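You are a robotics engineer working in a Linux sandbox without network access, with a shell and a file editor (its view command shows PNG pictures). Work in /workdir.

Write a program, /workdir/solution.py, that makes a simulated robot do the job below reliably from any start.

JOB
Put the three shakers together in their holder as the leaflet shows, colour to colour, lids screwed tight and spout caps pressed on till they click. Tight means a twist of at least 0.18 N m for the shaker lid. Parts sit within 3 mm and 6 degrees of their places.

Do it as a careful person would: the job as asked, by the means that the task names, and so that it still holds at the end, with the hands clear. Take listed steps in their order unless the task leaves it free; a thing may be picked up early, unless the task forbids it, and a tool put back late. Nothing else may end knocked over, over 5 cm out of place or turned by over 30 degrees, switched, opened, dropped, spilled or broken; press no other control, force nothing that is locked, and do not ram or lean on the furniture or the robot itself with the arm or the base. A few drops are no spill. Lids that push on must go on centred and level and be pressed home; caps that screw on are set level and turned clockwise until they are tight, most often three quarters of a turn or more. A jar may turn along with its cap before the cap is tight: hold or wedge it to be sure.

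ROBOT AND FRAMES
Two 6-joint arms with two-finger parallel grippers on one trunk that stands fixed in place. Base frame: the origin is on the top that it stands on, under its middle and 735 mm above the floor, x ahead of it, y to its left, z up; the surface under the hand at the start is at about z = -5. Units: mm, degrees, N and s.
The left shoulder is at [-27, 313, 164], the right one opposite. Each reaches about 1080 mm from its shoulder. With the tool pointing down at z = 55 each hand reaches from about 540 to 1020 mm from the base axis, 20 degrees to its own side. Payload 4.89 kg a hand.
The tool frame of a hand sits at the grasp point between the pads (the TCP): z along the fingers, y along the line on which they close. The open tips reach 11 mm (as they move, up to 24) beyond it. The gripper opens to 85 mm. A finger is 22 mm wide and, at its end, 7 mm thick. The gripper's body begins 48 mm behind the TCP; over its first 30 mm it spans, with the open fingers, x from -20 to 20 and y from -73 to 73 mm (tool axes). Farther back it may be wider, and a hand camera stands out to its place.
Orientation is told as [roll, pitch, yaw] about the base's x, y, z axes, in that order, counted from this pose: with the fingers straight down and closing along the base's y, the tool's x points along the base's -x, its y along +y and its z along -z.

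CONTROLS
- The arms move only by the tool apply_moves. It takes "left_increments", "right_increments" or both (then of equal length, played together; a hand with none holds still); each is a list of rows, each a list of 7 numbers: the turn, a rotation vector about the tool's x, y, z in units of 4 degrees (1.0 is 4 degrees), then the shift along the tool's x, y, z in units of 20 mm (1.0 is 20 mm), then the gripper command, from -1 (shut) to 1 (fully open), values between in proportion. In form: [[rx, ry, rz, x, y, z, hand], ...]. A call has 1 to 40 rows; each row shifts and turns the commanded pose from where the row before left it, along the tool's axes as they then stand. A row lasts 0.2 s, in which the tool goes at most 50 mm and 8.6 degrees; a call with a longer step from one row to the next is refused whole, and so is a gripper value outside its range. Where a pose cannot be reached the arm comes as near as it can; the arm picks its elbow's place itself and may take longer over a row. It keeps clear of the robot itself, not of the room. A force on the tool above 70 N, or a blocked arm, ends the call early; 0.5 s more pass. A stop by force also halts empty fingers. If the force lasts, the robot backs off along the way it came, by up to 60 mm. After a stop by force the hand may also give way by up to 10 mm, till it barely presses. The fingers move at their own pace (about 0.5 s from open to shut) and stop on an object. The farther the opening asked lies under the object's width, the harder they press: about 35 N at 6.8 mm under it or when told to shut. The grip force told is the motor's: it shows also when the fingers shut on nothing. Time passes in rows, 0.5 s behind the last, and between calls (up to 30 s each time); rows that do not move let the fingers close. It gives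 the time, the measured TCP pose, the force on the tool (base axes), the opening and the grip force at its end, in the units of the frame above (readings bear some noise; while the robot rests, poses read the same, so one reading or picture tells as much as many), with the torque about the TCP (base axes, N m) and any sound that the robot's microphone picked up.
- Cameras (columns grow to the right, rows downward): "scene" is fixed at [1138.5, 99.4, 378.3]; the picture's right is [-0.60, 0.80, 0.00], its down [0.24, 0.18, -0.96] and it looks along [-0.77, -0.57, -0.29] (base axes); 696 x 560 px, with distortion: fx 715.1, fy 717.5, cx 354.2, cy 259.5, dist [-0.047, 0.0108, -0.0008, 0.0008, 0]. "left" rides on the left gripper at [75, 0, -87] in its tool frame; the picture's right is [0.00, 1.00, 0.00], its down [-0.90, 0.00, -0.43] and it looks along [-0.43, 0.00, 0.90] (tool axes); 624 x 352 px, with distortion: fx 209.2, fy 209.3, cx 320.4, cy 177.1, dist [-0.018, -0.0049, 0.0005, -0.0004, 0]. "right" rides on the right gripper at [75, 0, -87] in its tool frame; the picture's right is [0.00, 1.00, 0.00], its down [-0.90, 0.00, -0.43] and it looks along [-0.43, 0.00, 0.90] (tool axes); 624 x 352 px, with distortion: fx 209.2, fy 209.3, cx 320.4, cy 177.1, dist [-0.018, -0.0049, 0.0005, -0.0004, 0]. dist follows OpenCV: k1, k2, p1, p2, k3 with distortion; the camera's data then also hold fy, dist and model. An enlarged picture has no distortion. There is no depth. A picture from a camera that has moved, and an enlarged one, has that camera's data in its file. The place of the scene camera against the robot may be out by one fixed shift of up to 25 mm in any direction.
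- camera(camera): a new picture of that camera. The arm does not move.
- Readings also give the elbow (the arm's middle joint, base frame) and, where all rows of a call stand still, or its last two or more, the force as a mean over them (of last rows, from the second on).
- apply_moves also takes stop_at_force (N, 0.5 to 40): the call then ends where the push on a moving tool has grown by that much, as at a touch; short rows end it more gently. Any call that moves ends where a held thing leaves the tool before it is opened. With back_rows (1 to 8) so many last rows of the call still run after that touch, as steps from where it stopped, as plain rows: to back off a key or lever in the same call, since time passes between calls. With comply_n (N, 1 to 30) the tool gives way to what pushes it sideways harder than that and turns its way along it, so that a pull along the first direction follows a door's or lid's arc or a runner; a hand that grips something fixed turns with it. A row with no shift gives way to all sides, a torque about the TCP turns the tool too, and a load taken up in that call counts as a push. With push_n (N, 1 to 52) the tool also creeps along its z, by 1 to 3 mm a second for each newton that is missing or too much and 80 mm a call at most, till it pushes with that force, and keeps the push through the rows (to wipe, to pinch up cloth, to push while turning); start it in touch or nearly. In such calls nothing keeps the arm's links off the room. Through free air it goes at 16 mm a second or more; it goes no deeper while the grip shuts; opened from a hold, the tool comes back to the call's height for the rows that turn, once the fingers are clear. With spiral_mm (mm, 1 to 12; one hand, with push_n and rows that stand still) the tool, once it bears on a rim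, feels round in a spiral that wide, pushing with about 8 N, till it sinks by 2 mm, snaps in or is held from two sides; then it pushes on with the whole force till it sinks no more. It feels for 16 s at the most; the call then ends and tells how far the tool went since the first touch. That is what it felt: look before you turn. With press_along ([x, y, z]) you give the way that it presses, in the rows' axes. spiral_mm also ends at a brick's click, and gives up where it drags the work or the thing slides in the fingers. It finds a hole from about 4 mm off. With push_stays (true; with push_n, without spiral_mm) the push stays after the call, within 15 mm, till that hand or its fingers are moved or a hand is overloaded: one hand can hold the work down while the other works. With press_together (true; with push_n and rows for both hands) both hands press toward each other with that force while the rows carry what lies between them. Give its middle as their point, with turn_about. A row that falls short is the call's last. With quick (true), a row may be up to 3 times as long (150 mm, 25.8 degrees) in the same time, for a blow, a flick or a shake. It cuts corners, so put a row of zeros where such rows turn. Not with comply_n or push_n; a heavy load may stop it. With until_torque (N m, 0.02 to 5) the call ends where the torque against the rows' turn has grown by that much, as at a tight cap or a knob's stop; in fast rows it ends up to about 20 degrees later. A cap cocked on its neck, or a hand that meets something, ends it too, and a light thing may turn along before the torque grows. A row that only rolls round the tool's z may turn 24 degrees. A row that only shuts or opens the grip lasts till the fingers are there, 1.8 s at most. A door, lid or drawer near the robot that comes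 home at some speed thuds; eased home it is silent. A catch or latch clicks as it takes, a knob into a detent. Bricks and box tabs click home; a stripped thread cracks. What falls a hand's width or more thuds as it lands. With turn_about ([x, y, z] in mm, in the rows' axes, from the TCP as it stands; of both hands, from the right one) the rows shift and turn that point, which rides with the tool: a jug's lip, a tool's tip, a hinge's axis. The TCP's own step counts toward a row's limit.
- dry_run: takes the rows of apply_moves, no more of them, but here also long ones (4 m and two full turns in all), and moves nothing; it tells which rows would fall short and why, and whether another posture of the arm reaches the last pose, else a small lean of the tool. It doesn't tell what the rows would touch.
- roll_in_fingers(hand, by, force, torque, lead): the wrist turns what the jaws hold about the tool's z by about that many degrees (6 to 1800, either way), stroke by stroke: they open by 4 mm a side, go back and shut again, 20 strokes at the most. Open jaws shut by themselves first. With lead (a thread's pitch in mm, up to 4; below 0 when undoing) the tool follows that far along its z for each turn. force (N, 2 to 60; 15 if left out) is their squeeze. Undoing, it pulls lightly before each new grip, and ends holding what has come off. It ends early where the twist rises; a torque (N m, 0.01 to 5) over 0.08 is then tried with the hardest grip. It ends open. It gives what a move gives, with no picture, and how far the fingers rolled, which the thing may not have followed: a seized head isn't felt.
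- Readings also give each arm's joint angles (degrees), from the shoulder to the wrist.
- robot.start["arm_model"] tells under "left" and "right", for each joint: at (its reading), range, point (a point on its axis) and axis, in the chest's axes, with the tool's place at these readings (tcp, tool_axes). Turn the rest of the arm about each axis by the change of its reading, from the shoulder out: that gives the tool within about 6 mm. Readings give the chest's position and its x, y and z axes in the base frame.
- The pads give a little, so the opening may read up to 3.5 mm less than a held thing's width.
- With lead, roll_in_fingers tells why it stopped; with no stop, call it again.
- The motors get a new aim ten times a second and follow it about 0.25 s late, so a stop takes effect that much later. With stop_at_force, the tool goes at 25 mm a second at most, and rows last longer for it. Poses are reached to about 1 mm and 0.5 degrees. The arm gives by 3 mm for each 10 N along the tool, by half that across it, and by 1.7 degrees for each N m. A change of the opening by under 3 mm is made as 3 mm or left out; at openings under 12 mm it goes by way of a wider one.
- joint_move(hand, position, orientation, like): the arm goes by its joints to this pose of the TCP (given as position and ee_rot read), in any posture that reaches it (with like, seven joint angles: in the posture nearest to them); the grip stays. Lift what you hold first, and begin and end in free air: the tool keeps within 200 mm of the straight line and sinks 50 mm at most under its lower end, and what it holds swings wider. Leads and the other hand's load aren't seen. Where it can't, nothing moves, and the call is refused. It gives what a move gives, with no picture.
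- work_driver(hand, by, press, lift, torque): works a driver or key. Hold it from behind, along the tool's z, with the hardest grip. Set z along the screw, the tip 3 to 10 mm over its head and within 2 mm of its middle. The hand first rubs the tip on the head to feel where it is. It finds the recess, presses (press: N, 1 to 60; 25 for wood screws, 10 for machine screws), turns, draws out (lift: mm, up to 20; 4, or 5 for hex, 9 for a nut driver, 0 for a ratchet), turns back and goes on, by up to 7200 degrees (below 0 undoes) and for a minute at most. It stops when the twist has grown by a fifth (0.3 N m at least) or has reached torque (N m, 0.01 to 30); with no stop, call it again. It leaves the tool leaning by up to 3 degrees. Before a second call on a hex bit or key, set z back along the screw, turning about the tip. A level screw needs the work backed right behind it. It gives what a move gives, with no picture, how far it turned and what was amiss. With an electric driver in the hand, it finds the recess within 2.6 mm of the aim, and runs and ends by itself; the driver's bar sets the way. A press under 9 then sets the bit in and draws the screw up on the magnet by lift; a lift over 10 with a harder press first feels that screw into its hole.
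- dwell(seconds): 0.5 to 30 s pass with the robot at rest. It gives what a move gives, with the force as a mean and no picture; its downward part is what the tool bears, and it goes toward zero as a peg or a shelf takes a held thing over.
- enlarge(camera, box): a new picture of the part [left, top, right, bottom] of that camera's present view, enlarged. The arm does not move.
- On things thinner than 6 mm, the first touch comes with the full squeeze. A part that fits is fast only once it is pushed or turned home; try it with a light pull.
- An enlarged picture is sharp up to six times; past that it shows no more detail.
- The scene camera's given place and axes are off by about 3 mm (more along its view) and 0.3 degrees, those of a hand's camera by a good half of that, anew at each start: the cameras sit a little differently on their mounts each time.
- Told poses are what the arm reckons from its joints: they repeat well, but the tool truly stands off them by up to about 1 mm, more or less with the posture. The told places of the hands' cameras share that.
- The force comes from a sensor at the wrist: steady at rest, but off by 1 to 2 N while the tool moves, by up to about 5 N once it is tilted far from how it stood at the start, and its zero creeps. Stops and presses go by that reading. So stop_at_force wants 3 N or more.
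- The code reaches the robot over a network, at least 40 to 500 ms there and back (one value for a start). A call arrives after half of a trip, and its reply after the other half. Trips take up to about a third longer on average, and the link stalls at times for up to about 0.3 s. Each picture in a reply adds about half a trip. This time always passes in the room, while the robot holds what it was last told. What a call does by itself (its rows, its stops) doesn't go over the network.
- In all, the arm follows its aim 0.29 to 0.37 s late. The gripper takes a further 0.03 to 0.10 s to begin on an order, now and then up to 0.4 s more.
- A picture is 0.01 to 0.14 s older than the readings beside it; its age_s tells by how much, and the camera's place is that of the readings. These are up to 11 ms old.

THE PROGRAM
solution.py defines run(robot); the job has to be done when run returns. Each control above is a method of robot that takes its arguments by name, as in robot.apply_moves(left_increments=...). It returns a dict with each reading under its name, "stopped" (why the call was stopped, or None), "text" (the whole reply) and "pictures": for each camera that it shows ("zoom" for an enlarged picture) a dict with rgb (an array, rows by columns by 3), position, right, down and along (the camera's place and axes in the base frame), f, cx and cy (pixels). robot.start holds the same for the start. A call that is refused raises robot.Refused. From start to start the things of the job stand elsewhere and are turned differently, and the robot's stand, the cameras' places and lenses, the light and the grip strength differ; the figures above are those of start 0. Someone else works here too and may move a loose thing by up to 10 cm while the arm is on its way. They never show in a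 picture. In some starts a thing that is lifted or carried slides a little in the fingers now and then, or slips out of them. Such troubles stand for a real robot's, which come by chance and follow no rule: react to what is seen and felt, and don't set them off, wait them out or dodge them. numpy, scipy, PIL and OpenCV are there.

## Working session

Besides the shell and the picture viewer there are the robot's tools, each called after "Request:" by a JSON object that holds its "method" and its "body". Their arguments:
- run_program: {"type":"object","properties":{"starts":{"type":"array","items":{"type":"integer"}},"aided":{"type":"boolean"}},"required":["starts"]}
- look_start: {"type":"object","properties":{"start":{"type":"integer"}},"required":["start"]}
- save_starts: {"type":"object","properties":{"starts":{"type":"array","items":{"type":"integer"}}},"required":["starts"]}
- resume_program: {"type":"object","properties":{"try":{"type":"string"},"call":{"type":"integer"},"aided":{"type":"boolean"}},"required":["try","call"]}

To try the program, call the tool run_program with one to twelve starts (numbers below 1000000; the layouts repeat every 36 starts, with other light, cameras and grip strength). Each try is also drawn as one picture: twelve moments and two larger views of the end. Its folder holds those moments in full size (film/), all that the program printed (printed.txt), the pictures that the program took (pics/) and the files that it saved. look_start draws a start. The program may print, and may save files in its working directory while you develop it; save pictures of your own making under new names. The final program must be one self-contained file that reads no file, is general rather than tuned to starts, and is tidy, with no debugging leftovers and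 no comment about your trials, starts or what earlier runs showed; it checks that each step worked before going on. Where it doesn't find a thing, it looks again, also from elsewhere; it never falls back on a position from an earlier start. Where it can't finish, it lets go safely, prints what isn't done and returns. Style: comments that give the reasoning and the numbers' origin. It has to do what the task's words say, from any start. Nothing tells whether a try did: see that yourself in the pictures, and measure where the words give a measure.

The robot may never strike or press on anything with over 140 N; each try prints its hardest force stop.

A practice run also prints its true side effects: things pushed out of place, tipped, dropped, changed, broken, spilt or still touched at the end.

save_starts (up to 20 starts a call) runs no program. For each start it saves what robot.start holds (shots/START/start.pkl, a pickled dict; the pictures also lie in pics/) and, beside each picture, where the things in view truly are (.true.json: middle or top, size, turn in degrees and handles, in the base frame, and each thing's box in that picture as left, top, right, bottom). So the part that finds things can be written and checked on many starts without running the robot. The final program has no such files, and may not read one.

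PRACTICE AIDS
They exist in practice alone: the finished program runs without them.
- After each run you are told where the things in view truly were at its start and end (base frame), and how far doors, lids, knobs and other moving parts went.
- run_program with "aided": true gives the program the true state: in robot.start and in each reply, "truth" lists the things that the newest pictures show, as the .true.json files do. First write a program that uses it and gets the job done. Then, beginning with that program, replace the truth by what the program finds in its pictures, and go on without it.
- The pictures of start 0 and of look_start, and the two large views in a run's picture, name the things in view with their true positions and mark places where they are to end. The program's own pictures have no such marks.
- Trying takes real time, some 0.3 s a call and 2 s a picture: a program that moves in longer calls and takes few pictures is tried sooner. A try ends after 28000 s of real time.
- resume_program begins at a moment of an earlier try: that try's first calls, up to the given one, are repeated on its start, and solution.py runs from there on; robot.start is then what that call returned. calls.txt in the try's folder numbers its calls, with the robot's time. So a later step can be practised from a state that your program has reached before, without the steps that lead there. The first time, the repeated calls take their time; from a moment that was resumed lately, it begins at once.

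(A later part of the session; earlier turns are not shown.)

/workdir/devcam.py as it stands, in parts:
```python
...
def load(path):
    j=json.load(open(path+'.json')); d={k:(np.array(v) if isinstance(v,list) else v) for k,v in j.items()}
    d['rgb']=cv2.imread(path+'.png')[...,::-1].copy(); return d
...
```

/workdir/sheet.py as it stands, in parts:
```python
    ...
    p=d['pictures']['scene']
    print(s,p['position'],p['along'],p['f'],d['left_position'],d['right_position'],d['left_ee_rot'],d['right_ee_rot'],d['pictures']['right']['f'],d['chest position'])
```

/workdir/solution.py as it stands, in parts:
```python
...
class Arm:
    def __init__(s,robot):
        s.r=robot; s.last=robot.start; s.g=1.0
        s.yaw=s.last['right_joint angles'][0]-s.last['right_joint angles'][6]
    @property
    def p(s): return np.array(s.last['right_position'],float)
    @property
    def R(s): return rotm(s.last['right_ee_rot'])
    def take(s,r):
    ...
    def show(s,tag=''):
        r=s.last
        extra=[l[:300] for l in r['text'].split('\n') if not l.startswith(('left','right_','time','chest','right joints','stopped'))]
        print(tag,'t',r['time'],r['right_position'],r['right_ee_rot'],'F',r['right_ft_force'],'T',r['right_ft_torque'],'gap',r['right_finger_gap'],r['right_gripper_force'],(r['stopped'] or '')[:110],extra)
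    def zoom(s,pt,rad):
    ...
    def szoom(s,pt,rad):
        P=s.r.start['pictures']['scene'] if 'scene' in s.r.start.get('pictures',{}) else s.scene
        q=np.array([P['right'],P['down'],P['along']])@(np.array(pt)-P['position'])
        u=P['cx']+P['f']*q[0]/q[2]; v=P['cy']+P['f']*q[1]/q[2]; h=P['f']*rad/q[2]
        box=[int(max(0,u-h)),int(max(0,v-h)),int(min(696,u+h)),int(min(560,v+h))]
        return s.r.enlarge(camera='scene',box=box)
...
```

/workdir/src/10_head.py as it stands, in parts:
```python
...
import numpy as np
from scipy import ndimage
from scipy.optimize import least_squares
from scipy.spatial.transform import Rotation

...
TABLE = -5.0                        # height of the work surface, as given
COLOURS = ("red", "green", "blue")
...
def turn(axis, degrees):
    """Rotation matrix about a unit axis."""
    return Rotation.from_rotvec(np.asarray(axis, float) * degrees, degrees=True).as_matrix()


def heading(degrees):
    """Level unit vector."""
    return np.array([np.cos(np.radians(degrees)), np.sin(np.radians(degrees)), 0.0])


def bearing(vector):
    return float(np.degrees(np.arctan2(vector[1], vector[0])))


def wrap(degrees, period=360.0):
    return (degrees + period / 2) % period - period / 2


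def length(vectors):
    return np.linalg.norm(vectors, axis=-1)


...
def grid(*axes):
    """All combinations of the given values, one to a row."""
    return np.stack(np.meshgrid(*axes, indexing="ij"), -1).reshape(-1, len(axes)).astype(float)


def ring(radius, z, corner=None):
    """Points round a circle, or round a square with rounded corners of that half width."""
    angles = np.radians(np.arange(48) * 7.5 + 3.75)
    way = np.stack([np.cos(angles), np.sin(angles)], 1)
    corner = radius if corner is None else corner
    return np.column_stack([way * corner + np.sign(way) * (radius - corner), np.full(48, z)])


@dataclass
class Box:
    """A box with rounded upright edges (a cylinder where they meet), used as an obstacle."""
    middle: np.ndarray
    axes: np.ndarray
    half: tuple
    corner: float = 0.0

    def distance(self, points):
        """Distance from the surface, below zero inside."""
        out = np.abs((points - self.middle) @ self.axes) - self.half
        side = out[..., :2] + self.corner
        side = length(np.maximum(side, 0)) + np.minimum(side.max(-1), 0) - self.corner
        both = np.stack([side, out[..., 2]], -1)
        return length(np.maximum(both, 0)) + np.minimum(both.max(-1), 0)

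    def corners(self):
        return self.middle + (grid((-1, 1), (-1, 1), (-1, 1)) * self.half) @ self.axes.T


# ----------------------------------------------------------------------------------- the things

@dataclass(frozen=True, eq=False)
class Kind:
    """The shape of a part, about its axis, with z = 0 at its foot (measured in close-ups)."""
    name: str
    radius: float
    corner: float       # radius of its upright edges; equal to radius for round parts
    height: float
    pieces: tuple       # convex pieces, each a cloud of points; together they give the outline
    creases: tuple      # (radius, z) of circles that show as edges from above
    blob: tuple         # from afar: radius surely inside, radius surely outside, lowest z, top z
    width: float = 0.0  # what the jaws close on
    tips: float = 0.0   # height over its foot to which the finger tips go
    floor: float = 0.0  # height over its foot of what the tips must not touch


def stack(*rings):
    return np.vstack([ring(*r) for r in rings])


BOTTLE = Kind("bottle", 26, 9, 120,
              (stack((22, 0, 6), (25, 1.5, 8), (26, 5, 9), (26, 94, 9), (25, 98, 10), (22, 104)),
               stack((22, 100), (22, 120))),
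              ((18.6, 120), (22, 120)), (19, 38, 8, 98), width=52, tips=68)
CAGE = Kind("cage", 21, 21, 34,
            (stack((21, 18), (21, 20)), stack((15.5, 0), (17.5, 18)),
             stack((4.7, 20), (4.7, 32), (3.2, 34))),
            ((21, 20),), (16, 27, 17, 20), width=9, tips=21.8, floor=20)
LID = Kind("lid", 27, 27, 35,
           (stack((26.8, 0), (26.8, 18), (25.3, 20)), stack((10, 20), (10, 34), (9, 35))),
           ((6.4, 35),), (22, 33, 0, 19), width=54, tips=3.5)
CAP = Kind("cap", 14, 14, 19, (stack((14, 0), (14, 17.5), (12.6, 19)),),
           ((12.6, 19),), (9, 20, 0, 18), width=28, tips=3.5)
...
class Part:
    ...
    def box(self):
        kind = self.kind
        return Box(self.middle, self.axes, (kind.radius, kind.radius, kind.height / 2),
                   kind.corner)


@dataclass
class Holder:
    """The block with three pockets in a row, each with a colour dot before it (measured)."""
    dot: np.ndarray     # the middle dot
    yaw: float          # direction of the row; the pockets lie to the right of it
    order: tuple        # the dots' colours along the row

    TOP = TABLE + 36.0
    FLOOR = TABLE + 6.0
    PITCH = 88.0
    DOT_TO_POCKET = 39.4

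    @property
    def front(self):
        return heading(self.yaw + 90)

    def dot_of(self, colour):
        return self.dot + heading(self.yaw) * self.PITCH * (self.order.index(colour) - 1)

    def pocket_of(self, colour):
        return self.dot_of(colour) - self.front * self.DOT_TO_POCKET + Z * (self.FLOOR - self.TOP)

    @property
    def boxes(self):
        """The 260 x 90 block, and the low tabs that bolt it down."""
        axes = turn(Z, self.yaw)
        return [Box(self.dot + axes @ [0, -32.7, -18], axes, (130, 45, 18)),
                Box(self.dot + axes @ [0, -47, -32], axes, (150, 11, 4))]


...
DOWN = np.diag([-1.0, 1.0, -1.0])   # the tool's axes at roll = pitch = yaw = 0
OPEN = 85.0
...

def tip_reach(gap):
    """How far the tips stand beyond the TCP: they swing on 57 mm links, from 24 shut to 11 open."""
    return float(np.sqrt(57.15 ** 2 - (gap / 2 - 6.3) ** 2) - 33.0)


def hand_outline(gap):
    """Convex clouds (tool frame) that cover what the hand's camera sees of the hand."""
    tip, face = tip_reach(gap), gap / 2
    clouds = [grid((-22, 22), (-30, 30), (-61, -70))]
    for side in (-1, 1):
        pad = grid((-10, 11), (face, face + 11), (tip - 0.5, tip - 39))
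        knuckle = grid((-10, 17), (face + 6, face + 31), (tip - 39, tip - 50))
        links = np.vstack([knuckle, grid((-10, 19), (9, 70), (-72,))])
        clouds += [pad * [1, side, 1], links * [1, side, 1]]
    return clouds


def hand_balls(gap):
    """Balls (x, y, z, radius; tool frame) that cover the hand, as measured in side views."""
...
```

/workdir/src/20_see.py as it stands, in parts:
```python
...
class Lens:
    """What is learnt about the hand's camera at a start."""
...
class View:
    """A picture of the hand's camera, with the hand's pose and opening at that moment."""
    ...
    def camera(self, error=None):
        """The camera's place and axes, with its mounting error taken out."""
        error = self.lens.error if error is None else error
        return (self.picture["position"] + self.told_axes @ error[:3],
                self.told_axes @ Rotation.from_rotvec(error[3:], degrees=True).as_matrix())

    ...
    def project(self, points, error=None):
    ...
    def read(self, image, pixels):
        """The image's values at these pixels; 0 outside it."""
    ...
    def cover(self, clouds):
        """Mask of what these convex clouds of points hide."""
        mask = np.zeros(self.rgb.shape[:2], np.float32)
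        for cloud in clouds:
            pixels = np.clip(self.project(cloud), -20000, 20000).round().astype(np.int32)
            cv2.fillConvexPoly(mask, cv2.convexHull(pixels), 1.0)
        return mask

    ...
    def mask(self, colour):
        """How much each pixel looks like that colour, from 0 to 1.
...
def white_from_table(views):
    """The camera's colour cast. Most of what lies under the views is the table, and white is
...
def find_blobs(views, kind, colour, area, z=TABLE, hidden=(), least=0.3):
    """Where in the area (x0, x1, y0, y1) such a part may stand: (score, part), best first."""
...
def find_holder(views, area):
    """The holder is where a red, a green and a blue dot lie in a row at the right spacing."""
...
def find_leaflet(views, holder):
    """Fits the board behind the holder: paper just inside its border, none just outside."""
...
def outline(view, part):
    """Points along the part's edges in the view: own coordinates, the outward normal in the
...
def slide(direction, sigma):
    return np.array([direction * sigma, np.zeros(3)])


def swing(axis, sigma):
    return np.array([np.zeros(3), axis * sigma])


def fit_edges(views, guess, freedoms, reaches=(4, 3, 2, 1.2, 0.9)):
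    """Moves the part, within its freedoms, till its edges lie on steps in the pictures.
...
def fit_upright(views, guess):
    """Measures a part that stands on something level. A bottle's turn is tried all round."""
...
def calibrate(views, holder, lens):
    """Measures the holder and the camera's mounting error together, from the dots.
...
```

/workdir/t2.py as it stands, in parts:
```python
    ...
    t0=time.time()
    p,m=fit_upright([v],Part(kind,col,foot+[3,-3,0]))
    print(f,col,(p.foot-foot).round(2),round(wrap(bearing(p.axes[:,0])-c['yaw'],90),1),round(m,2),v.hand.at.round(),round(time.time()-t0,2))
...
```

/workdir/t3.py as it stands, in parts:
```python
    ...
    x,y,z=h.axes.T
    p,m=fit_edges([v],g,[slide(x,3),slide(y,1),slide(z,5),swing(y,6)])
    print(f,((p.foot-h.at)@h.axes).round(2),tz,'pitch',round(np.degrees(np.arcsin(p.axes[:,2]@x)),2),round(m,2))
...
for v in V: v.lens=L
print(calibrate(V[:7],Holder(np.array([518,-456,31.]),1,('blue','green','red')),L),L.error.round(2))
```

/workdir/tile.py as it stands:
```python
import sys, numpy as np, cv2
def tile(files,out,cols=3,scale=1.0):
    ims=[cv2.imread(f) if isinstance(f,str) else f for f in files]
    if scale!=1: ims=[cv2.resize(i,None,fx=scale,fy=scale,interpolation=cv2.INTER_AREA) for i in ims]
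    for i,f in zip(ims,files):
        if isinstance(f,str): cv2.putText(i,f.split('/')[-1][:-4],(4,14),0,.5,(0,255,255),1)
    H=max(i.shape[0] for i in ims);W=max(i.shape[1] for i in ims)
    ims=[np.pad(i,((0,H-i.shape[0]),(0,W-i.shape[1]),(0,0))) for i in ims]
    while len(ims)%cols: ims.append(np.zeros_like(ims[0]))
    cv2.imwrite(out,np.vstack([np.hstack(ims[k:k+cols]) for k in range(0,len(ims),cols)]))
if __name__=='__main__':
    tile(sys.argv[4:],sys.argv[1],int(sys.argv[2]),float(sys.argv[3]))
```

```bash
cd /workdir && python3 - <<'E'
s=open('src/10_head.py').read()
s=s.replace("grid((-22, 22), (-30, 30), (-61, -70))","grid((-22, 22), (-30, 30), (-54, -66))")
s=s.replace("from scipy import ndimage\n","").replace("from scipy.spatial.transform","from scipy.spatial import cKDTree\nfrom scipy.spatial.transform")
a=s.index('@dataclass\nclass Pose'); b=s.index('def tip_reach')
s=s[:a]+'''@dataclass
class Pose:
    """A pose of the tool.

    yaw is not wrapped, as the wrist's range spans nearly a full turn. lean turns the tool about
    the jaws' line; above zero it lifts the camera's side. roll tips the jaws' line.
    """
    at: np.ndarray
    yaw: float
    lean: float = 0.0
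    roll: float = 0.0

    @cached_property
    def axes(self):
        angles = [self.yaw, self.roll, self.lean]
        return Rotation.from_euler("ZXY", angles, degrees=True).as_matrix() @ DOWN

    @property
    def angles(self):
        return np.array([self.yaw, self.lean, self.roll])

    def points(self, own):
        return self.at + np.asarray(own, float) @ self.axes.T

    def own(self, points):
        return (points - self.at) @ self.axes

    def hold(self, part):
        """The part in the tool's frame."""
        return replace(part, foot=self.own(part.foot), axes=self.axes.T @ part.axes)

    def carry(self, held):
        """A part of the tool's frame in the base frame."""
        return replace(held, foot=self.points(held.foot), axes=self.axes @ held.axes)

    def moved(self, shift):
        return replace(self, at=self.at + shift)

    def at_height(self, z):
        return self.moved(Z * (z - self.at[2]))

    def toward(self, other, share):
        return Pose(self.at + (other.at - self.at) * share,
                    *(self.angles + (other.angles - self.angles) * share))

    def steps_to(self, other, mm, degrees=8.0):
        """Evenly spaced poses on the straight way to the other, which is the last."""
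        count = int(max(length(other.at - self.at) / mm,
                        length(other.angles - self.angles) / degrees)) + 1
        return [self.toward(other, (k + 1) / count) for k in range(count)]


'''+s[b:]
s=s.replace('''                   kind.corner)

''','''                   kind.corner)

    @property
    def balls(self):
        """Small balls (x, y, z, radius) over its surface."""
        kind = self.kind
        skin = stack(*[(kind.radius, z, kind.corner)
                       for z in np.linspace(0, kind.height, 2 + kind.height // 25)])[::3]
        return np.column_stack([self.points(skin), np.full(len(skin), 2.0)])

    @property
    def clouds(self):
        return [self.points(piece) for piece in self.kind.pieces]

''',1)
s=s.rstrip('\n')+'''


# The right arm, from robot.start["arm_model"]: the shoulder on its upright axis; upper arm and
# forearm; how far the wrist stands aside of that axis; the wrist's link; wrist to TCP.
SHOULDER = np.array([60.0, -420.0, 164.0])
UPPER_ARM, FOREARM, ASIDE, WRIST_LINK, WRIST_TO_TCP = 425.0, 392.0, 134.0, 100.0, 242.0
WRIST_RANGE = 168.0                 # the last joint ends at 175 both ways


def posture(pose):
    """Balls that cover the arm at this pose, and the last joint's angle; None out of reach."""
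    across, _, tool = pose.axes.T
    centre = pose.at - WRIST_TO_TCP * tool
    radius = length((centre - SHOULDER)[:2])
    if radius < ASIDE + 10:
        return None
    pan = bearing(centre - SHOULDER) - np.degrees(np.arcsin(ASIDE / radius))
    side = heading(pan + 90)
    link = np.cross(tool, side) / length(np.cross(tool, side))
    bend = centre - WRIST_LINK * link
    span = bend - ASIDE * side - SHOULDER
    # Folded further than 160 the arm meets itself; stretched it is 817 long
    if not 160 < length(span) < 803:
        return None
    along = (UPPER_ARM ** 2 - FOREARM ** 2 + length(span) ** 2) / (2 * length(span))
    way = span / length(span)
    elbow = SHOULDER + way * along + np.cross(way, side) * np.sqrt(UPPER_ARM ** 2 - along ** 2)
    tubes = [(elbow, SHOULDER + span, 44, 9), (SHOULDER + span - 20 * side, bend, 44, 4),
             (bend - 20 * link, centre, 42, 4), (centre - 20 * tool, centre + 40 * tool, 42, 2)]
    balls = [np.linspace([*a, r], [*b, r], count) for a, b, r, count in tubes]
    wrist = np.degrees(np.arctan2(np.cross(link, across) @ -tool, -link @ across))
    return np.vstack(balls), pan - pose.yaw + wrap(wrist - pan + pose.yaw)


def within_reach(pose):
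    """The pose, raised or lowered as little as needed to be reached; None if that fails."""
    for shift in sorted(range(-260, 261, 10), key=abs):
        if posture(pose.moved(Z * shift)) is not None:
            return pose.moved(Z * shift)
    return None


def wrist_allows(pose):
    arm = posture(pose)
    return arm is not None and abs(arm[1]) < WRIST_RANGE
'''
open('src/10_head.py','w').write(s)
E
cat > src/30_world.py <<'E'


# ------------------------------------------------------------------------------ what is in the way

AREA = (130, 1020, -800, -130)      # x and y of the table's top that the right hand reaches


def carve(views, clouds):
    """Finds what else stands on the table, and where the table is bare.

    A cell of space is empty if any view sees wood through it. It is taken if none does and two
    views see something there that the known things (clouds) do not explain.
    """
    heights = TABLE + np.arange(4, 170, 12)
    cells = grid(np.arange(*AREA[:2], 8), np.arange(*AREA[2:], 8), heights)
    wood, other = np.zeros((2, len(cells)))
    for view in views:
        known = cv2.dilate(view.cover(clouds), np.ones((7, 7)))
        free = view.clear * (1 - known)
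        is_wood = cv2.erode(view.mask("wood"), np.ones((2, 2)))
        seen = view.read(np.dstack([is_wood, 1 - view.mask("wood")]) * free[..., None],
                         view.project(cells))
        wood += seen[:, 0] > 0.7
        other += seen[:, 1] > 0.7
    wood, other = wood.reshape(-1, len(heights)), other.reshape(-1, len(heights))
    # Things stand on the table: a column ends where two cells in a row are not taken
    taken = (wood == 0) & (other >= 2)
    taken &= np.cumprod(taken | np.roll(taken, 1, 1), 1) > 0
    bare = (wood[:, 0] >= 2) & (other[:, 0] <= 1)
    return cells[taken.ravel()], cells[::len(heights)][bare]


class World:
    """All that is known to stand on the table."""

    def __init__(self, holder, leaflet):
        self.holder = holder
        self.leaflet = leaflet.boxes if leaflet else []
        self.loose = []                             # the job's parts that lie about
        self.stacks = {c: [] for c in COLOURS}      # those in place, from the bottle up
        self.clutter = self.bare = None             # search trees of points

    @property
    def placed(self):
        return [part for stack_ in self.stacks.values() for part in stack_]

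    def clouds(self, parts):
        """What these parts and the leaflet hide."""
        return [c for part in parts for c in part.clouds] + [b.corners() for b in self.leaflet]

    def map_the_rest(self, views):
        clouds = self.clouds(self.loose + self.placed) + [self.holder.boxes[0].corners()]
        clutter, bare = carve(views, clouds)
        self.clutter, self.bare = cKDTree(clutter), cKDTree(bare[:, :2])

    def clearance(self, balls, ignore=()):
        """The least distance from the balls to anything but the table and the ignored parts."""
        centres, radii = balls[:, :3], balls[:, 3]
        boxes = self.holder.boxes + [p.box for p in self.loose + self.placed if p not in ignore]
        room = [box.distance(centres) for box in boxes]
        # The leaflet is placed to about 10 mm, the clutter's cells are 8 wide
        room += [box.distance(centres) - 10 for box in self.leaflet]
        if self.clutter is not None:
            room.append(self.clutter.query(centres)[0] - 5)
        return float((np.min(room, 0) - radii).min())

    def room_for(self, pose, gap, held=None, ignore=()):
        """The clearance of the hand, the arm and a held part at this pose."""
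        arm = posture(pose)
        if arm is None:
            return -np.inf
        hand = hand_balls(gap)
        balls = [np.column_stack([pose.points(hand[:, :3]), hand[:, 3]]), arm[0]]
        if held is not None:
            balls.append(pose.carry(held).balls)
        return self.clearance(np.vstack(balls), ignore)

    def route(self, start, goal, gap, held=None, lowest=0.0):
        """The lowest way from over the start to over the goal that passes all by 12 mm."""
        best, most = None, -np.inf
        for level in np.arange(max(start.at[2], goal.at[2], lowest), 440, 12):
            first, last = start.at_height(level), goal.at_height(level)
            way = [within_reach(pose) for pose in [first] + first.steps_to(last, 15)]
            if all(way):
                room = min(self.room_for(pose, gap, held) for pose in way)
                if room >= 12:
                    return way
                if room > max(most, 2):
                    best, most = way, room
        return best
E
cat > src/40_arm.py <<'E'


# --------------------------------------------------------------------------------------- the arm

class Setback(Exception):
    """A step did not work; the message says what was seen or felt."""


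class Arm:
    """The right arm and its camera."""

    def __init__(self, robot):
        self.robot = robot
        self.reply = robot.start
        self.opening = OPEN         # as last asked of the fingers
        self.slack = np.zeros(3)    # how far the commanded place lies beyond the measured one
        self.lens = Lens()
        self.first_view = self.look()

    @property
    def pose(self):
        told = Rotation.from_euler("xyz", self.reply["right_ee_rot"], degrees=True)
        yaw, roll, lean = told.as_euler("ZXY", degrees=True)
        joints = self.reply["right_joint angles"]
        wound = joints[0] - joints[6]
        return Pose(np.array(self.reply["right_position"], float), wound + wrap(yaw - wound),
                    lean, roll)

    @property
    def gap(self):
        return self.reply["right_finger_gap"]

    @property
    def wrist(self):
        return self.reply["right_joint angles"][6]

    @property
    def twist(self):
        """The torque against a clockwise turn."""
        return self.reply["right_ft_torque"][2]

    def rows(self, poses):
        """The increments that lead through the poses."""
        rows, last = [], self.pose.moved(self.slack)
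        for pose in poses:
            spin = Rotation.from_matrix(last.axes.T @ pose.axes).as_rotvec(degrees=True)
            rows.append([*(spin / 4).tolist(), *(last.own(pose.at) / 20).tolist(), self.grip_value])
            last = pose
        return rows

    @property
    def grip_value(self):
        return float(np.clip(2 * self.opening / OPEN - 1, -1, 1))

    def play(self, rows, **options):
        """Runs the rows; says why they were stopped, or None."""
        for k in range(0, len(rows), 40):
            self.reply = self.robot.apply_moves(right_increments=rows[k:k + 40], **options)
            if self.reply["stopped"]:
                break
        return self.reply["stopped"]

    def through(self, poses, mm=45.0, degrees=8.0, **options):
        """Moves through the poses, by at most so much a row. A still row ends the move."""
        last, path = self.pose.moved(self.slack), []
        for pose in poses:
            path += last.steps_to(pose, mm, degrees)
            last = pose
        rows = self.rows(path + [last])
        self.slack = np.zeros(3)
        return self.play(rows, **options)

    def move(self, *poses, mm=45.0):
        """A move through free air."""
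        stopped = self.through(poses, mm)
        if stopped:
            raise Setback(f"a move was {stopped}")
        if length(self.pose.at - poses[-1].at) > 8:
            raise Setback("the arm fell short of its aim")

    def settle(self, goal, tolerance=0.3):
        """Goes to the goal and takes out the 0.8 mm or so by which the joints stick."""
        self.move(goal, mm=25)
        for _ in range(5):
            miss = goal.at - self.pose.at
            if (length(miss * [1, 1, 0.4]) < tolerance
                    and length(goal.angles - self.pose.angles) < 0.3):
                break
            self.move(self.pose.toward(goal, 0.75))

    def push(self, force, spins=(0.0, 0.0), **options):
        """Presses straight down with that force, while turning clockwise by so much a row."""
        down = -Z @ self.pose.axes
        rows = [[0.0, 0.0, spin / 4, 0.0, 0.0, 0.0, self.grip_value] for spin in spins]
        if abs(self.pose.lean) > 2:
            options["press_along"] = down.tolist()
        stopped = self.play(rows, push_n=force, **options)
        # The arm gives by 0.3 mm for each newton, and the commanded pose stays that much deeper
        self.slack = -Z * 0.3 * max(self.reply["right_ft_force"][2], 0)
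        return stopped

    def grip(self, opening):
        self.opening = opening
        self.play([[0.0] * 6 + [self.grip_value]])

    def reaches(self, poses):
        """Asks the robot whether it can follow these poses from where it is."""
        reply = self.robot.dry_run(right_increments=self.rows(poses))
        return "every row is in reach" in reply["text"]

    def look(self, points=None):
        """A picture: the whole view, or enlarged to just hold these points."""
        if points is None:
            self.reply = self.robot.camera(camera="right")
            return View(self.reply["pictures"]["right"], self.lens, self.pose, self.gap)
        # The camera rides on the hand, so any whole view tells where the points will show
        first = self.first_view
        pixels = first.project(first.hand.points(self.pose.own(points)))
        size = np.array(first.rgb.shape[1::-1])
        half = size / 2 * np.clip(((np.ptp(pixels, axis=0) + 8) / size).max(), 1 / 5, 0.98)
        middle = np.clip((pixels.min(0) + pixels.max(0)) / 2, half, size - half)
        box = np.concatenate([middle - half, middle + half]).round().astype(int).tolist()
        self.reply = self.robot.enlarge(camera="right", box=box)
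        return View(self.reply["pictures"]["zoom"], self.lens, self.pose, self.gap)

    def look_at(self, part, margin=14.0):
        box = part.box
        return self.look(replace(box, half=np.add(box.half, [margin, margin, 3])).corners())

    def park_the_left_hand(self):
        """It starts at the table's edge, where the right hand needs the room."""
        at = np.array(self.robot.start["left_position"], float)
        way = np.array([at[0], 220.0, max(at[2], 380.0)]) - at
        count = int(length(way) / 45) + 1
        row = [0.0] * 3 + (way @ DOWN / count / 20).tolist() + [1.0]
        self.reply = self.robot.apply_moves(left_increments=[row] * count)
E
cat > src/50_job.py <<'E'


# --------------------------------------------------------------------------------------- the job

# Six places, high over the table, from which the camera sees all of the area at least twice
LOOKOUTS = [Pose(np.array([x, y, 330.0]), 0.0) for x, y in
            ((590, -620), (340, -590), (340, -280), (600, -280), (820, -300), (790, -600))]
OVER_ALL = 165.0    # TCP height at which the tips pass 20 over a bottle, the tallest loose thing
GOOD_MATCH = 0.6    # share of a part's edge that has to be seen where it is expected
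KINDS = (BOTTLE, CAGE, LID, CAP)    # the leaflet's order

# Height of each part's foot over the foot of the part that takes it, when first set on it and
# when home. A lid screws 4.5 further down; a cap snaps 3 further down.
SET_ON = {CAGE: 102.0, LID: 111.2, CAP: 23.8}
HOME = {CAGE: 102.0, LID: 106.7, CAP: 20.8}
TIGHT = 0.35        # N m: twice what is asked, and well under the 0.6 at which the pads slip


def grasp_pose(part, yaw, lean):
    """Where the tool takes an upright part. A leaning pad takes it nearer to its lower corner."""
    kind, pose, slope = part.kind, Pose(np.zeros(3), yaw, lean), np.sin(np.radians(lean))
    touch = pose.points([-11 * slope, 0, tip_reach(kind.width)])
    over_corner = 11 * (1 - abs(slope)) * abs(slope)
    return pose.moved(part.foot + Z * (kind.tips + over_corner) - touch)


def place_pose(held, foot, yaw):
    """Where the tool has to be for the held part to stand upright with its foot there."""
    axis = held.axes[:, 2]
    pose = Pose(np.zeros(3), yaw, float(np.degrees(np.arctan2(axis[0], -axis[2]))))
    return pose.moved(foot - pose.points(held.foot))


def yaws_for(kind, yaw):
    """The yaws at which the jaws fit the part: a bottle's flats, or any for the round ones."""
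    step = 90 if kind is BOTTLE else 15
    return wrap(yaw, step) + np.arange(-270, 271, step)


class Job:
    def __init__(self, robot):
        self.arm = Arm(robot)
        self.world = None
        self.held = None        # the part in the fingers, in the tool's frame

    # ---- moving about

    def travel(self, goal):
        """Up, across and down to the goal. The empty hand stays over all that could be moved."""
        arm, held = self.arm, self.held
        gap = arm.gap if held else arm.opening
        way = self.world.route(arm.pose, goal, gap, held, 0.0 if held else OVER_ALL)
        if way is None:
            raise Setback("there is no clear way")
        mm = 25 if held else 45
        # The repeated poses let the arm, which lags, catch up at the corners
        arm.move(way[0], way[0], *way[1::2], way[-1], way[-1], goal, mm=mm)

    def choose(self, options, ignore):
        """Of (pose, opening, cost), the roomiest for its cost that the arm can get to."""
        arm, ranked = self.arm, []
        for pose, opening, cost in options:
            if wrist_allows(pose):
                room = self.world.room_for(pose, opening, ignore=ignore)
                if room > 0:
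                    cost += 0.008 * abs(pose.yaw - arm.pose.yaw)
                    ranked.append((min(room, 14) - cost, pose, opening))
        for _, pose, opening in sorted(ranked, key=lambda option: -option[0])[:25]:
            way = self.world.route(arm.pose, pose, opening, self.held, OVER_ALL)
            if way and arm.reaches([way[0], way[len(way) // 2], way[-1], pose]):
                return pose, opening
        raise Setback("the hand has no room there")

    # ---- looking

    def look_round(self):
        arm = self.arm
        first = np.argmin([length(pose.at - arm.pose.at) for pose in LOOKOUTS])
        views = []
        for pose in LOOKOUTS[first:] + LOOKOUTS[:first]:
            if self.world:
                self.travel(pose)
            else:
                arm.move(arm.pose.at_height(max(arm.pose.at[2], pose.at[2])), pose)
            views.append(arm.look())
        return views

    def learn_the_table(self):
        """Finds the holder and the leaflet, and calibrates the camera on the holder's dots."""
        arm, views = self.arm, []
        for _ in range(2):
            views += self.look_round()
            arm.lens.white = white_from_table(views)
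            holder = find_holder(views, AREA)
            if holder:
                break
        else:
            raise Setback("the holder was not found")
        self.world = World(holder, find_leaflet(views, holder))
        dots = np.vstack([holder.dot_of(c) + ring(22, 0) for c in COLOURS])
        for height in (OVER_ALL, OVER_ALL + 40):
            sights = []
            for yaw in (90, 0, -90, -170):
                self.travel(Pose(holder.dot + Z * (height - holder.dot[2]), yaw))
                sights.append(arm.look(dots))
            self.world.holder, scatter = calibrate(sights, holder, arm.lens)
            if scatter < 0.4:
                return views
        raise Setback("the holder's dots could not be measured")

    def inspect(self, guess):
        """Looks closely from high over the guess; gives the part if that is what stands there."""
        # At this yaw the camera rides 75 behind the TCP and looks ahead
        spot = (guess.foot - SHOULDER) * [1, 1, 0]
        spot *= np.clip(length(spot), 290, 780) / length(spot)
        self.travel(Pose(SHOULDER + spot + Z * (310 - SHOULDER[2]), 0.0))
        part, match = fit_upright([self.arm.look_at(guess, 22)], guess)
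        return part if match > GOOD_MATCH else None

    def survey(self, views=None):
        """Finds all of the parts that are not yet in place, and maps the rest of the table."""
        world = self.world
        views = views or self.look_round()
        wanted = [(kind, "white" if kind is CAGE else colour) for colour in COLOURS
                  for kind in KINDS[len(world.stacks[colour]):]]
        hidden = world.clouds(world.placed)
        guesses = [guess for kind, colour in dict.fromkeys(wanted)
                   for guess in find_blobs(views, kind, colour, AREA, hidden=hidden)]
        world.loose = []
        for _, guess in sorted(guesses, key=lambda guess: -guess[0]):
            things = world.holder.boxes[:1] + [part.box for part in world.loose]
            vacant = min(box.distance(guess.foot + Z * 8) for box in things) > 6
            if vacant and (guess.kind, guess.colour) in wanted:
                part = self.inspect(guess)
                if part:
                    world.loose.append(part)
                    wanted.remove((part.kind, part.colour))
        world.map_the_rest(views)

    def measure(self, part):
        """Takes a new look at a part that stands in view, and notes where it is."""
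        seen, match = fit_upright([self.arm.look_at(part)], part)
        if match < GOOD_MATCH:
            raise Setback(f"the {part} is not where it was")
        part.foot, part.axes = seen.foot, seen.axes

    def measure_held(self):
        """A part can slide between the pads, and turn about the line that joins them."""
        guess = self.arm.pose.carry(self.held)
        view = self.arm.look_at(guess)
        across, jaws, along = view.hand.axes.T
        seen, match = fit_edges([view], guess, [slide(across, 2), slide(jaws, 0.5),
                                                slide(along, 4), swing(jaws, 3)],
                                (6, 4, 3, 2, 1.2, 0.9))
        if match < GOOD_MATCH:
            raise Setback(f"the {guess} does not sit in the fingers as it was taken")
        self.held = view.hand.hold(seen)

    # ---- taking and putting

    def close_on(self, part):
        arm = self.arm
        arm.grip(0)
        # The pads give, so the opening may read up to 3.5 under the width
        if not -3.5 < arm.gap - part.kind.width < 2:
            gap = arm.gap
            arm.grip(part.kind.width + 16)
            raise Setback(f"the fingers closed to {gap} mm on the {part}")

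    def pick(self, part):
        arm, kind = self.arm, part.kind
        own_yaw = bearing(part.axes[:, 0])
        grasp, opening = self.choose(
            [(grasp_pose(part, yaw, lean), kind.width + 2 * play, 0.4 * abs(lean) + cost)
             for yaw in yaws_for(kind, own_yaw) for lean in (0, 10, -10, 18, -18, 25, -25, 32, -32)
             for play, cost in ((9, 0), (4, 4))], [part])

        def aim():
            turned = wrap(bearing(part.axes[:, 0]) - grasp.yaw, 90) if kind is BOTTLE else 0
            return grasp_pose(part, grasp.yaw + turned, grasp.lean)

        arm.opening = opening
        just_over = Z * (kind.height - kind.tips + 10)
        self.travel(within_reach(grasp.at_height(max(OVER_ALL, (grasp.at + just_over)[2]))))
        self.measure(part)
        if kind is not BOTTLE:
            arm.move(aim().moved(just_over), mm=25)
            self.measure(part)
        arm.settle(aim().moved(just_over), 0.6)
        if arm.through([aim()], 5, stop_at_force=6):
            raise Setback(f"the fingers met something on their way down to the {part}")
        self.measure(part)
        arm.settle(aim(), 0.5)
        self.close_on(part)
        self.world.loose.remove(part)
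        self.held = arm.pose.hold(part)
        seen, match = fit_upright([arm.look_at(part)], part)
        if match > GOOD_MATCH:
            self.held = arm.pose.hold(seen)

    def lower(self, seat, force):
        """Lowers the held part till it bears; gives how far it is short of the seat."""
        self.arm.through([seat.moved(-Z * 6)], 3, stop_at_force=force, comply_n=3)
        self.check_grip()
        return self.arm.pose.at[2] - seat.at[2]

    def check_grip(self):
        if self.arm.gap < self.held.kind.width - 4:
            raise Setback(f"the {self.held} has slipped out of the fingers")

    def let_go(self, opening):
        """Opens and rises clear of the part; gives the part as the hand left it."""
        arm, part = self.arm, self.arm.pose.carry(self.held)
        arm.grip(opening)
        self.held = None
        arm.move(arm.pose.moved(Z * (part.kind.height - part.kind.tips + 15)), mm=15)
        return part

    def seat_of(self, kind, colour):
        """Where the foot of the next part of this shaker goes."""
        stack_ = self.world.stacks[colour]
        if kind is BOTTLE:
            return self.world.holder.pocket_of(colour)
        return stack_[KINDS.index(LID if kind is CAP else BOTTLE)].points(Z * SET_ON[kind])

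    def place(self, colour):
        """Carries the held part to the shaker of that colour, sets it on and looks at it."""
        arm, world, kind = self.arm, self.world, self.held.kind
        foot = self.seat_of(kind, colour)
        seat, opening = self.choose(
            [(place_pose(self.held, foot, yaw), kind.width + 2 * play, cost)
             for yaw in yaws_for(kind, world.holder.yaw) for play, cost in ((7, 0), (3, 4))],
            world.stacks[colour])
        # How far the part goes into or over what takes it, and 14 to spare
        just_over = Z * ({BOTTLE: 30, CAGE: 18, LID: 23, CAP: 11}[kind] + 14)
        # Before the holder the part shows against the table, not against its own colour
        stage = seat.moved(just_over + world.holder.front * 85)
        while world.room_for(stage, arm.gap, self.held) < 12 and stage.at[2] < 300:
            stage = stage.moved(Z * 12)
        self.travel(stage)
        self.check_grip()
        self.measure_held()
        seat = place_pose(self.held, foot, seat.yaw)
        self.travel(seat.moved(just_over))
        arm.settle(seat.moved(just_over - Z * (20 if kind is LID else 8)))
        short = self.lower(seat, 12 if kind is BOTTLE else 5)
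        if short > 3:
            arm.push(10, spiral_mm=4)
            short = self.lower(seat, 12 if kind is BOTTLE else 5)
        if short > 3:
            arm.move(seat.moved(just_over), mm=15)
            raise Setback(f"the {self.held} stopped {short:.0f} mm short of its seat")
        part = self.let_go(opening)
        world.stacks[colour].append(part)
        seen, match = fit_edges([arm.look_at(part)], replace(part, foot=foot),
                                [slide(X, 2), slide(Y, 2), slide(Z, 2)])
        if match < GOOD_MATCH or length(seen.foot - foot) > 4:
            raise Setback(f"the {part} does not show in its seat")
        part.foot, part.axes = foot, turn(Z, world.holder.yaw)
        self.measure(part)

    def screw(self, lid):
        """Turns the lid clockwise, a wrist's range at a time, till the twist is TIGHT."""
        arm = self.arm
        arm.opening = LID.width + 14
        for stroke in range(5):
            grasp = grasp_pose(lid, 0.0, 0.0)
            grasp = replace(grasp, yaw=posture(grasp)[1] + WRIST_RANGE)
            if stroke == 0:
                self.travel(grasp.moved(Z * 45))
                arm.settle(grasp.moved(Z * 25))
            arm.settle(grasp)
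            self.close_on(lid)
            start, rest = arm.pose, arm.twist
            # A lid takes about a turn and a half; slow rows keep the stop at its seat gentle
            spin = 8.0 if stroke == 0 else 4.0
            stopped = None
            while not stopped and arm.wrist < 140:
                count = int(min(40, (148 - arm.wrist) / spin))
                stopped = arm.push(6, [spin] * count, until_torque=0.12)
            # That stop springs back, so the last degrees go in plain small steps
            while stopped and arm.twist - rest < TIGHT and arm.wrist < WRIST_RANGE:
                arm.through([replace(arm.pose, yaw=arm.pose.yaw - 1.5)])
            tight = arm.twist - rest >= TIGHT
            arm.grip(LID.width + 14)
            lid.foot = lid.foot - Z * 3 * (start.yaw - arm.pose.yaw) / 360
            if tight:
                arm.move(arm.pose.moved(Z * 45), mm=15)
                lid.foot[2] = Holder.FLOOR + HOME[LID]
                self.measure(lid)
                return
        raise Setback(f"the {lid} turns without getting tight")

    def press(self, cap):
        """Presses on the cap's top with the shut finger tips, harder each time, till it clicks."""
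        arm = self.arm
        top = cap.points(Z * (CAP.height + tip_reach(0)))
        pose, _ = self.choose([(Pose(top, yaw), 0.0, 0.0) for yaw in yaws_for(CAP, 0)], [cap])
        arm.grip(0)
        self.travel(pose.moved(Z * 14))
        arm.settle(pose.moved(Z * 6))
        arm.through([pose.moved(-Z * 8)], 2, stop_at_force=4)
        clicked = False
        for force in (20, 32, 42, 52):
            arm.push(force, [0.0] * 6)
            clicked = "heard: snap" in arm.reply["text"]
            if clicked:
                break
        arm.opening = 0
        arm.move(pose.moved(Z * 30), mm=15)
        if not clicked:
            raise Setback(f"the {cap} did not click")

    def fit(self, kind, colour):
        world = self.world
        own = "white" if kind is CAGE else colour
        parts = [part for part in world.loose if (part.kind, part.colour) == (kind, own)]
        if not parts:
            raise Setback(f"the {own} {kind.name} was not found")
        self.pick(min(parts, key=lambda part: length(part.foot - world.holder.dot_of(colour))))
        self.place(colour)
        if kind is LID:
            self.screw(world.stacks[colour][-1])
        if kind is CAP:
            self.press(world.stacks[colour][-1])

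    def do_all(self):
        self.arm.park_the_left_hand()
        self.survey(self.learn_the_table())
        for kind in KINDS:
            for colour in self.world.holder.order:
                self.fit(kind, colour)


def run(robot):
    job = Job(robot)
    try:
        job.do_all()
        job.arm.move(job.arm.pose.at_height(300))
    except Setback as why:
        print("Not done:", why)
E
cat > dev_hooks.py <<'E'


# ---- DEV HOOKS
import builtins, traceback, sys, time as _time
_log = open('log.txt', 'w'); _n = [0]; _job = [None]
np.set_printoptions(precision=1, suppress=True)
def L(*a):
    t = _job[0].arm.reply['time'] if _job[0] is not None and hasattr(_job[0], 'arm') else 0
    builtins.print(f'{t:6.1f}', *a, file=_log, flush=True)
def print(*a):
    L('PRINT', *a); builtins.print(*[str(x)[:110] for x in a])
def _overlay(view, parts, txt):
    im = np.ascontiguousarray(np.asarray(view.picture['rgb'])[..., ::-1]).copy()
    for p in parts:
        own, n, o = outline(view, p)
        for q, oo in zip(view.project(p.points(own))[::2], o[::2]):
            if np.all(np.abs(q) < 5000): cv2.circle(im, (int(q[0]*16), int(q[1]*16)), 12, (0,255,255) if oo else (255,0,255), -1, shift=4)
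    cv2.putText(im, txt, (4, im.shape[0]-6), 0, .5, (0,0,0), 3); cv2.putText(im, txt, (4, im.shape[0]-6), 0, .5, (255,255,255), 1)
    _n[0] += 1; cv2.imwrite(f'ov{_n[0]:03d}.jpg', im); return _n[0]
def _wrapfit(name):
    f = globals()[name]
    def g(views, guess, *a, **k):
        r = f(views, guess, *a, **k); who = sys._getframe(1).f_code.co_name
        if who not in ('fit_upright', '<genexpr>', 'calibrate', 'fit_any', '<listcomp>') and r:
            p, m = r; n = _overlay(views[0], [p], f'{who} {p} {m:.2f}')
            L(f'  see[{n}] {who} {p} foot', p.foot, 'd', p.foot - guess.foot, f'tilt {p.tilt:.1f} m {m:.2f}')
        return r
    globals()[name] = g
for _k in ('fit_edges', 'fit_upright', 'fit_any'):
    if _k in globals(): _wrapfit(_k)
_play = Arm.play
def _p(self, rows, **o):
    r = _play(self, rows, **o); R = self.reply; p = self.pose
    extra = [l[:70] for l in R['text'].split('\n') if l.startswith(('heard', 'the right'))]
    if o or r or extra or sys._getframe(1).f_code.co_name == 'grip' or abs(R['right_ft_torque'][2]) > .1:
        L('    mv', len(rows), ' '.join(f'{k[:6]}={v}' for k, v in o.items() if k != 'press_along'), p.at, p.angles, 'F', R['right_ft_force'], 'Tz', R['right_ft_torque'][2], 'gap', self.gap, (r or '')[:130].replace('(right hand)', '').split(';')[0], *extra)
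    return r
Arm.play = _p
def _wrapm(name):
    f = getattr(Job, name)
    def g(self, *a, **k):
        _job[0] = self
        if name != 'choose' and name != 'lower': L(name, *[getattr(x, 'name', x) for x in a if not isinstance(x, (list, Pose))])
        try: r = f(self, *a, **k)
        except Setback as e:
            if not getattr(e, 'logged', 0): L('SETBACK in', name, e); e.logged = 1
            raise
        if name == 'choose': L('  chose', r[0].at, r[0].angles, r[1], 'room %.1f' % self.world.room_for(r[0], r[1], ignore=a[1]))
        if name == 'lower': L('  short %.1f' % r)
        if name == 'learn_the_table': L(self.world.holder, self.arm.lens.white.round(2).tolist(), self.arm.lens.error.round(2).tolist())
        if name == 'survey':
            L('  loose', len(self.world.loose), 'clutter', self.world.clutter.n); np.save(f'clutter{_n[0]}.npy', self.world.clutter.data)
        return r
    setattr(Job, name, g)
for _k in ('learn_the_table', 'survey', 'pick', 'place', 'screw', 'press', 'choose', 'lower', 'put_down', 'recover', 'stand_up'):
    if hasattr(Job, _k): _wrapm(_k)
_run = run
def run(robot):
    try: _run(robot)
    except Exception:
        L(traceback.format_exc()); builtins.print('CRASH', traceback.format_exc()[-200:])
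    L('END')
E
cat > build.sh <<'E'
#!/bin/bash
cd /workdir
python3 - "$@" <<'P'
import glob,sys
s='\n\n\n'.join(open(f).read().strip('\n') for f in sorted(glob.glob('src/*.py')))+'\n'
if 'dev' in sys.argv: s+=open('dev_hooks.py').read()
for extra in sys.argv[2:]: s+='\n'+open(extra).read()
compile(s,'solution.py','exec'); open('solution.py','w').write(s)
P
E
chmod +x build.sh && ./build.sh dev && python3 - <<'E'
exec(open('/workdir/devview.py').read())
import pickle
for s in (0,17):
    d=pickle.load(open(f'shots/{s}/start.pkl','rb'))
    b,w=posture(Pose(np.array(d['right_position']),0)); print(b[0],d['right_elbow'],w,d['right_joint angles'][6])
E
```

```text
[  27.27023772 -398.22922654  587.17820842   44.        ] [31.0, -391.9, 586.9] -33.63055912590933 -33.7
[  33.66778031 -397.51262991  587.58698327   44.        ] [38.2, -391.9, 588.2] -40.496892070217726 -40.5
```

Request:
{"method": "run_program", "body": {"starts": [0]}}

```text
start 0: the program ran to its end; ended at 0 s after 1 calls; force stops 0; side effects: none; picture: runs/014_start0/film.png
truly, at the start (base frame, mm): shaker bottle middle [300.0, -550.0, 55.0], turned 122.0 degrees; mixing cage middle [360.0, -320.0, 12.0], turned -168.0 degrees; shaker bottle middle [503.0, -293.0, 55.0], turned 82.0 degrees; mixing cage middle [555.0, -377.0, 12.0], turned 172.0 degrees; shaker bottle middle [273.0, -235.0, 55.0], turned -76.0 degrees; mixing cage middle [412.0, -395.0, 12.0], turned -5.0 degrees; shaker lid middle [739.0, -541.0, 13.0], turned 70.0 degrees; spout cap middle [694.0, -277.0, 5.0], turned 10.0 degrees; shaker lid middle [284.0, -400.0, 13.0], turned 70.0 degrees; spout cap middle [651.0, -357.0, 5.0], turned 43.0 degrees; shaker lid middle [727.0, -429.0, 13.0],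 turned 167.0 degrees; spout cap middle [317.0, -471.0, 5.0], turned 137.0 degrees; leaflet middle [504.0, -717.0, 128.0], turned -176.0 degrees; whisk middle [853.0, -525.0, 59.0], turned -180.0 degrees; post sleeve middle [853.0, -475.0, 60.0], turned -180.0 degrees; post sleeve middle [853.0, -425.0, 60.0], turned -180.0 degrees
truly, at the end (base frame, mm): shaker bottle middle [300.0, -550.0, 55.0], turned 122.0 degrees; mixing cage middle [360.0, -320.0, 12.0], turned -168.0 degrees; shaker bottle middle [503.0, -293.0, 55.0], turned 82.0 degrees; mixing cage middle [555.0, -377.0, 12.0], turned 172.0 degrees; shaker bottle middle [273.0, -235.0, 55.0], turned -76.0 degrees; mixing cage middle [412.0, -395.0, 12.0], turned -5.0 degrees; shaker lid middle [739.0, -541.0, 13.0], turned 70.0 degrees; spout cap middle [694.0, -277.0, 5.0], turned 10.0 degrees; shaker lid middle [284.0, -400.0, 13.0], turned 70.0 degrees; spout cap middle [651.0, -357.0, 5.0], turned 43.0 degrees; shaker lid middle [727.0, -429.0, 13.0], turned 167.0 degrees; spout cap middle [317.0, -471.0, 5.0], turned 137.0 degrees; leaflet middle [504.0, -717.0, 128.0], turned -176.0 degrees; whisk middle [853.0, -525.0, 59.0], turned -180.0 degrees; post sleeve middle [853.0, -475.0, 60.0], turned -180.0 degrees; post sleeve middle [853.0, -425.0, 60.0], turned -180.0 degrees
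CRASH lution.py", line 827, in pose
    told = Rotation.from_euler("xyz", self.reply["right_ee_rot"], degrees=True)
                                      ~~~~~~~~~~^^^^^^^^^^^^^^^^
KeyError: 'right_ee_rot'
```

```bash
cd /workdir && python3 - <<'E'
s=open('src/40_arm.py').read()
s=s.replace('''            self.reply = self.robot.camera(camera="right")
            return View(self.reply["pictures"]["right"], self.lens, self.pose, self.gap)''','''            picture = self.robot.camera(camera="right")["pictures"]["right"]
            return View(picture, self.lens, self.pose, self.gap)''')
s=s.replace('''        self.reply = self.robot.enlarge(camera="right", box=box)
        return View(self.reply["pictures"]["zoom"], self.lens, self.pose, self.gap)''','''        picture = self.robot.enlarge(camera="right", box=box)["pictures"]["zoom"]
        return View(picture, self.lens, self.pose, self.gap)''')
open('src/40_arm.py','w').write(s)
E
./build.sh dev
```

```text
(no output)
```

Request:
{"method": "run_program", "body": {"starts": [0]}}

```text
start 0: the program ran to its end; ended at 262 s after 165 calls; force stops 0; side effects: none; picture: runs/015_start0/film.png
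truly, at the start (base frame, mm): shaker bottle middle [300.0, -550.0, 55.0], turned 122.0 degrees; mixing cage middle [360.0, -320.0, 12.0], turned -168.0 degrees; shaker bottle middle [503.0, -293.0, 55.0], turned 82.0 degrees; mixing cage middle [555.0, -377.0, 12.0], turned 172.0 degrees; shaker bottle middle [273.0, -235.0, 55.0], turned -76.0 degrees; mixing cage middle [412.0, -395.0, 12.0], turned -5.0 degrees; shaker lid middle [739.0, -541.0, 13.0], turned 70.0 degrees; spout cap middle [694.0, -277.0, 5.0], turned 10.0 degrees; shaker lid middle [284.0, -400.0, 13.0], turned 70.0 degrees; spout cap middle [651.0, -357.0, 5.0], turned 43.0 degrees; shaker lid middle [727.0, -429.0, 13.0], turned 167.0 degrees; spout cap middle [317.0, -471.0, 5.0], turned 137.0 degrees; leaflet middle [504.0, -717.0, 128.0], turned -176.0 degrees; whisk middle [853.0, -525.0, 59.0], turned -180.0 degrees; post sleeve middle [853.0, -475.0, 60.0], turned -180.0 degrees; post sleeve middle [853.0, -425.0, 60.0], turned -180.0 degrees
truly, at the end (base frame, mm): shaker bottle middle [603.0, -499.0, 61.0], turned 90.0 degrees; mixing cage middle [360.0, -320.0, 12.0], turned -168.0 degrees; shaker bottle middle [515.0, -500.0, 61.0], turned 90.0 degrees; mixing cage middle [621.0, -395.0, 12.0], turned 172.0 degrees; shaker bottle middle [427.0, -500.0, 61.0], turned -90.0 degrees; mixing cage middle [428.0, -500.0, 120.0], turned -5.0 degrees; shaker lid middle [739.0, -541.0, 13.0], turned 70.0 degrees; spout cap middle [694.0, -277.0, 5.0], turned 10.0 degrees; shaker lid middle [284.0, -400.0, 13.0], turned 70.0 degrees; spout cap middle [651.0, -357.0, 5.0], turned 43.0 degrees; shaker lid middle [727.0, -429.0, 13.0], turned 167.0 degrees; spout cap middle [317.0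, -471.0, 5.0], turned 137.0 degrees; post sleeve middle [853.0, -425.0, 60.0], turned -180.0 degrees; post sleeve middle [853.0, -475.0, 60.0], turned -180.0 degrees; whisk middle [853.0, -525.0, 59.0], turned -180.0 degrees; leaflet middle [504.0, -717.0, 128.0], turned -176.0 degrees
Not done: the white cage is not where it was
```

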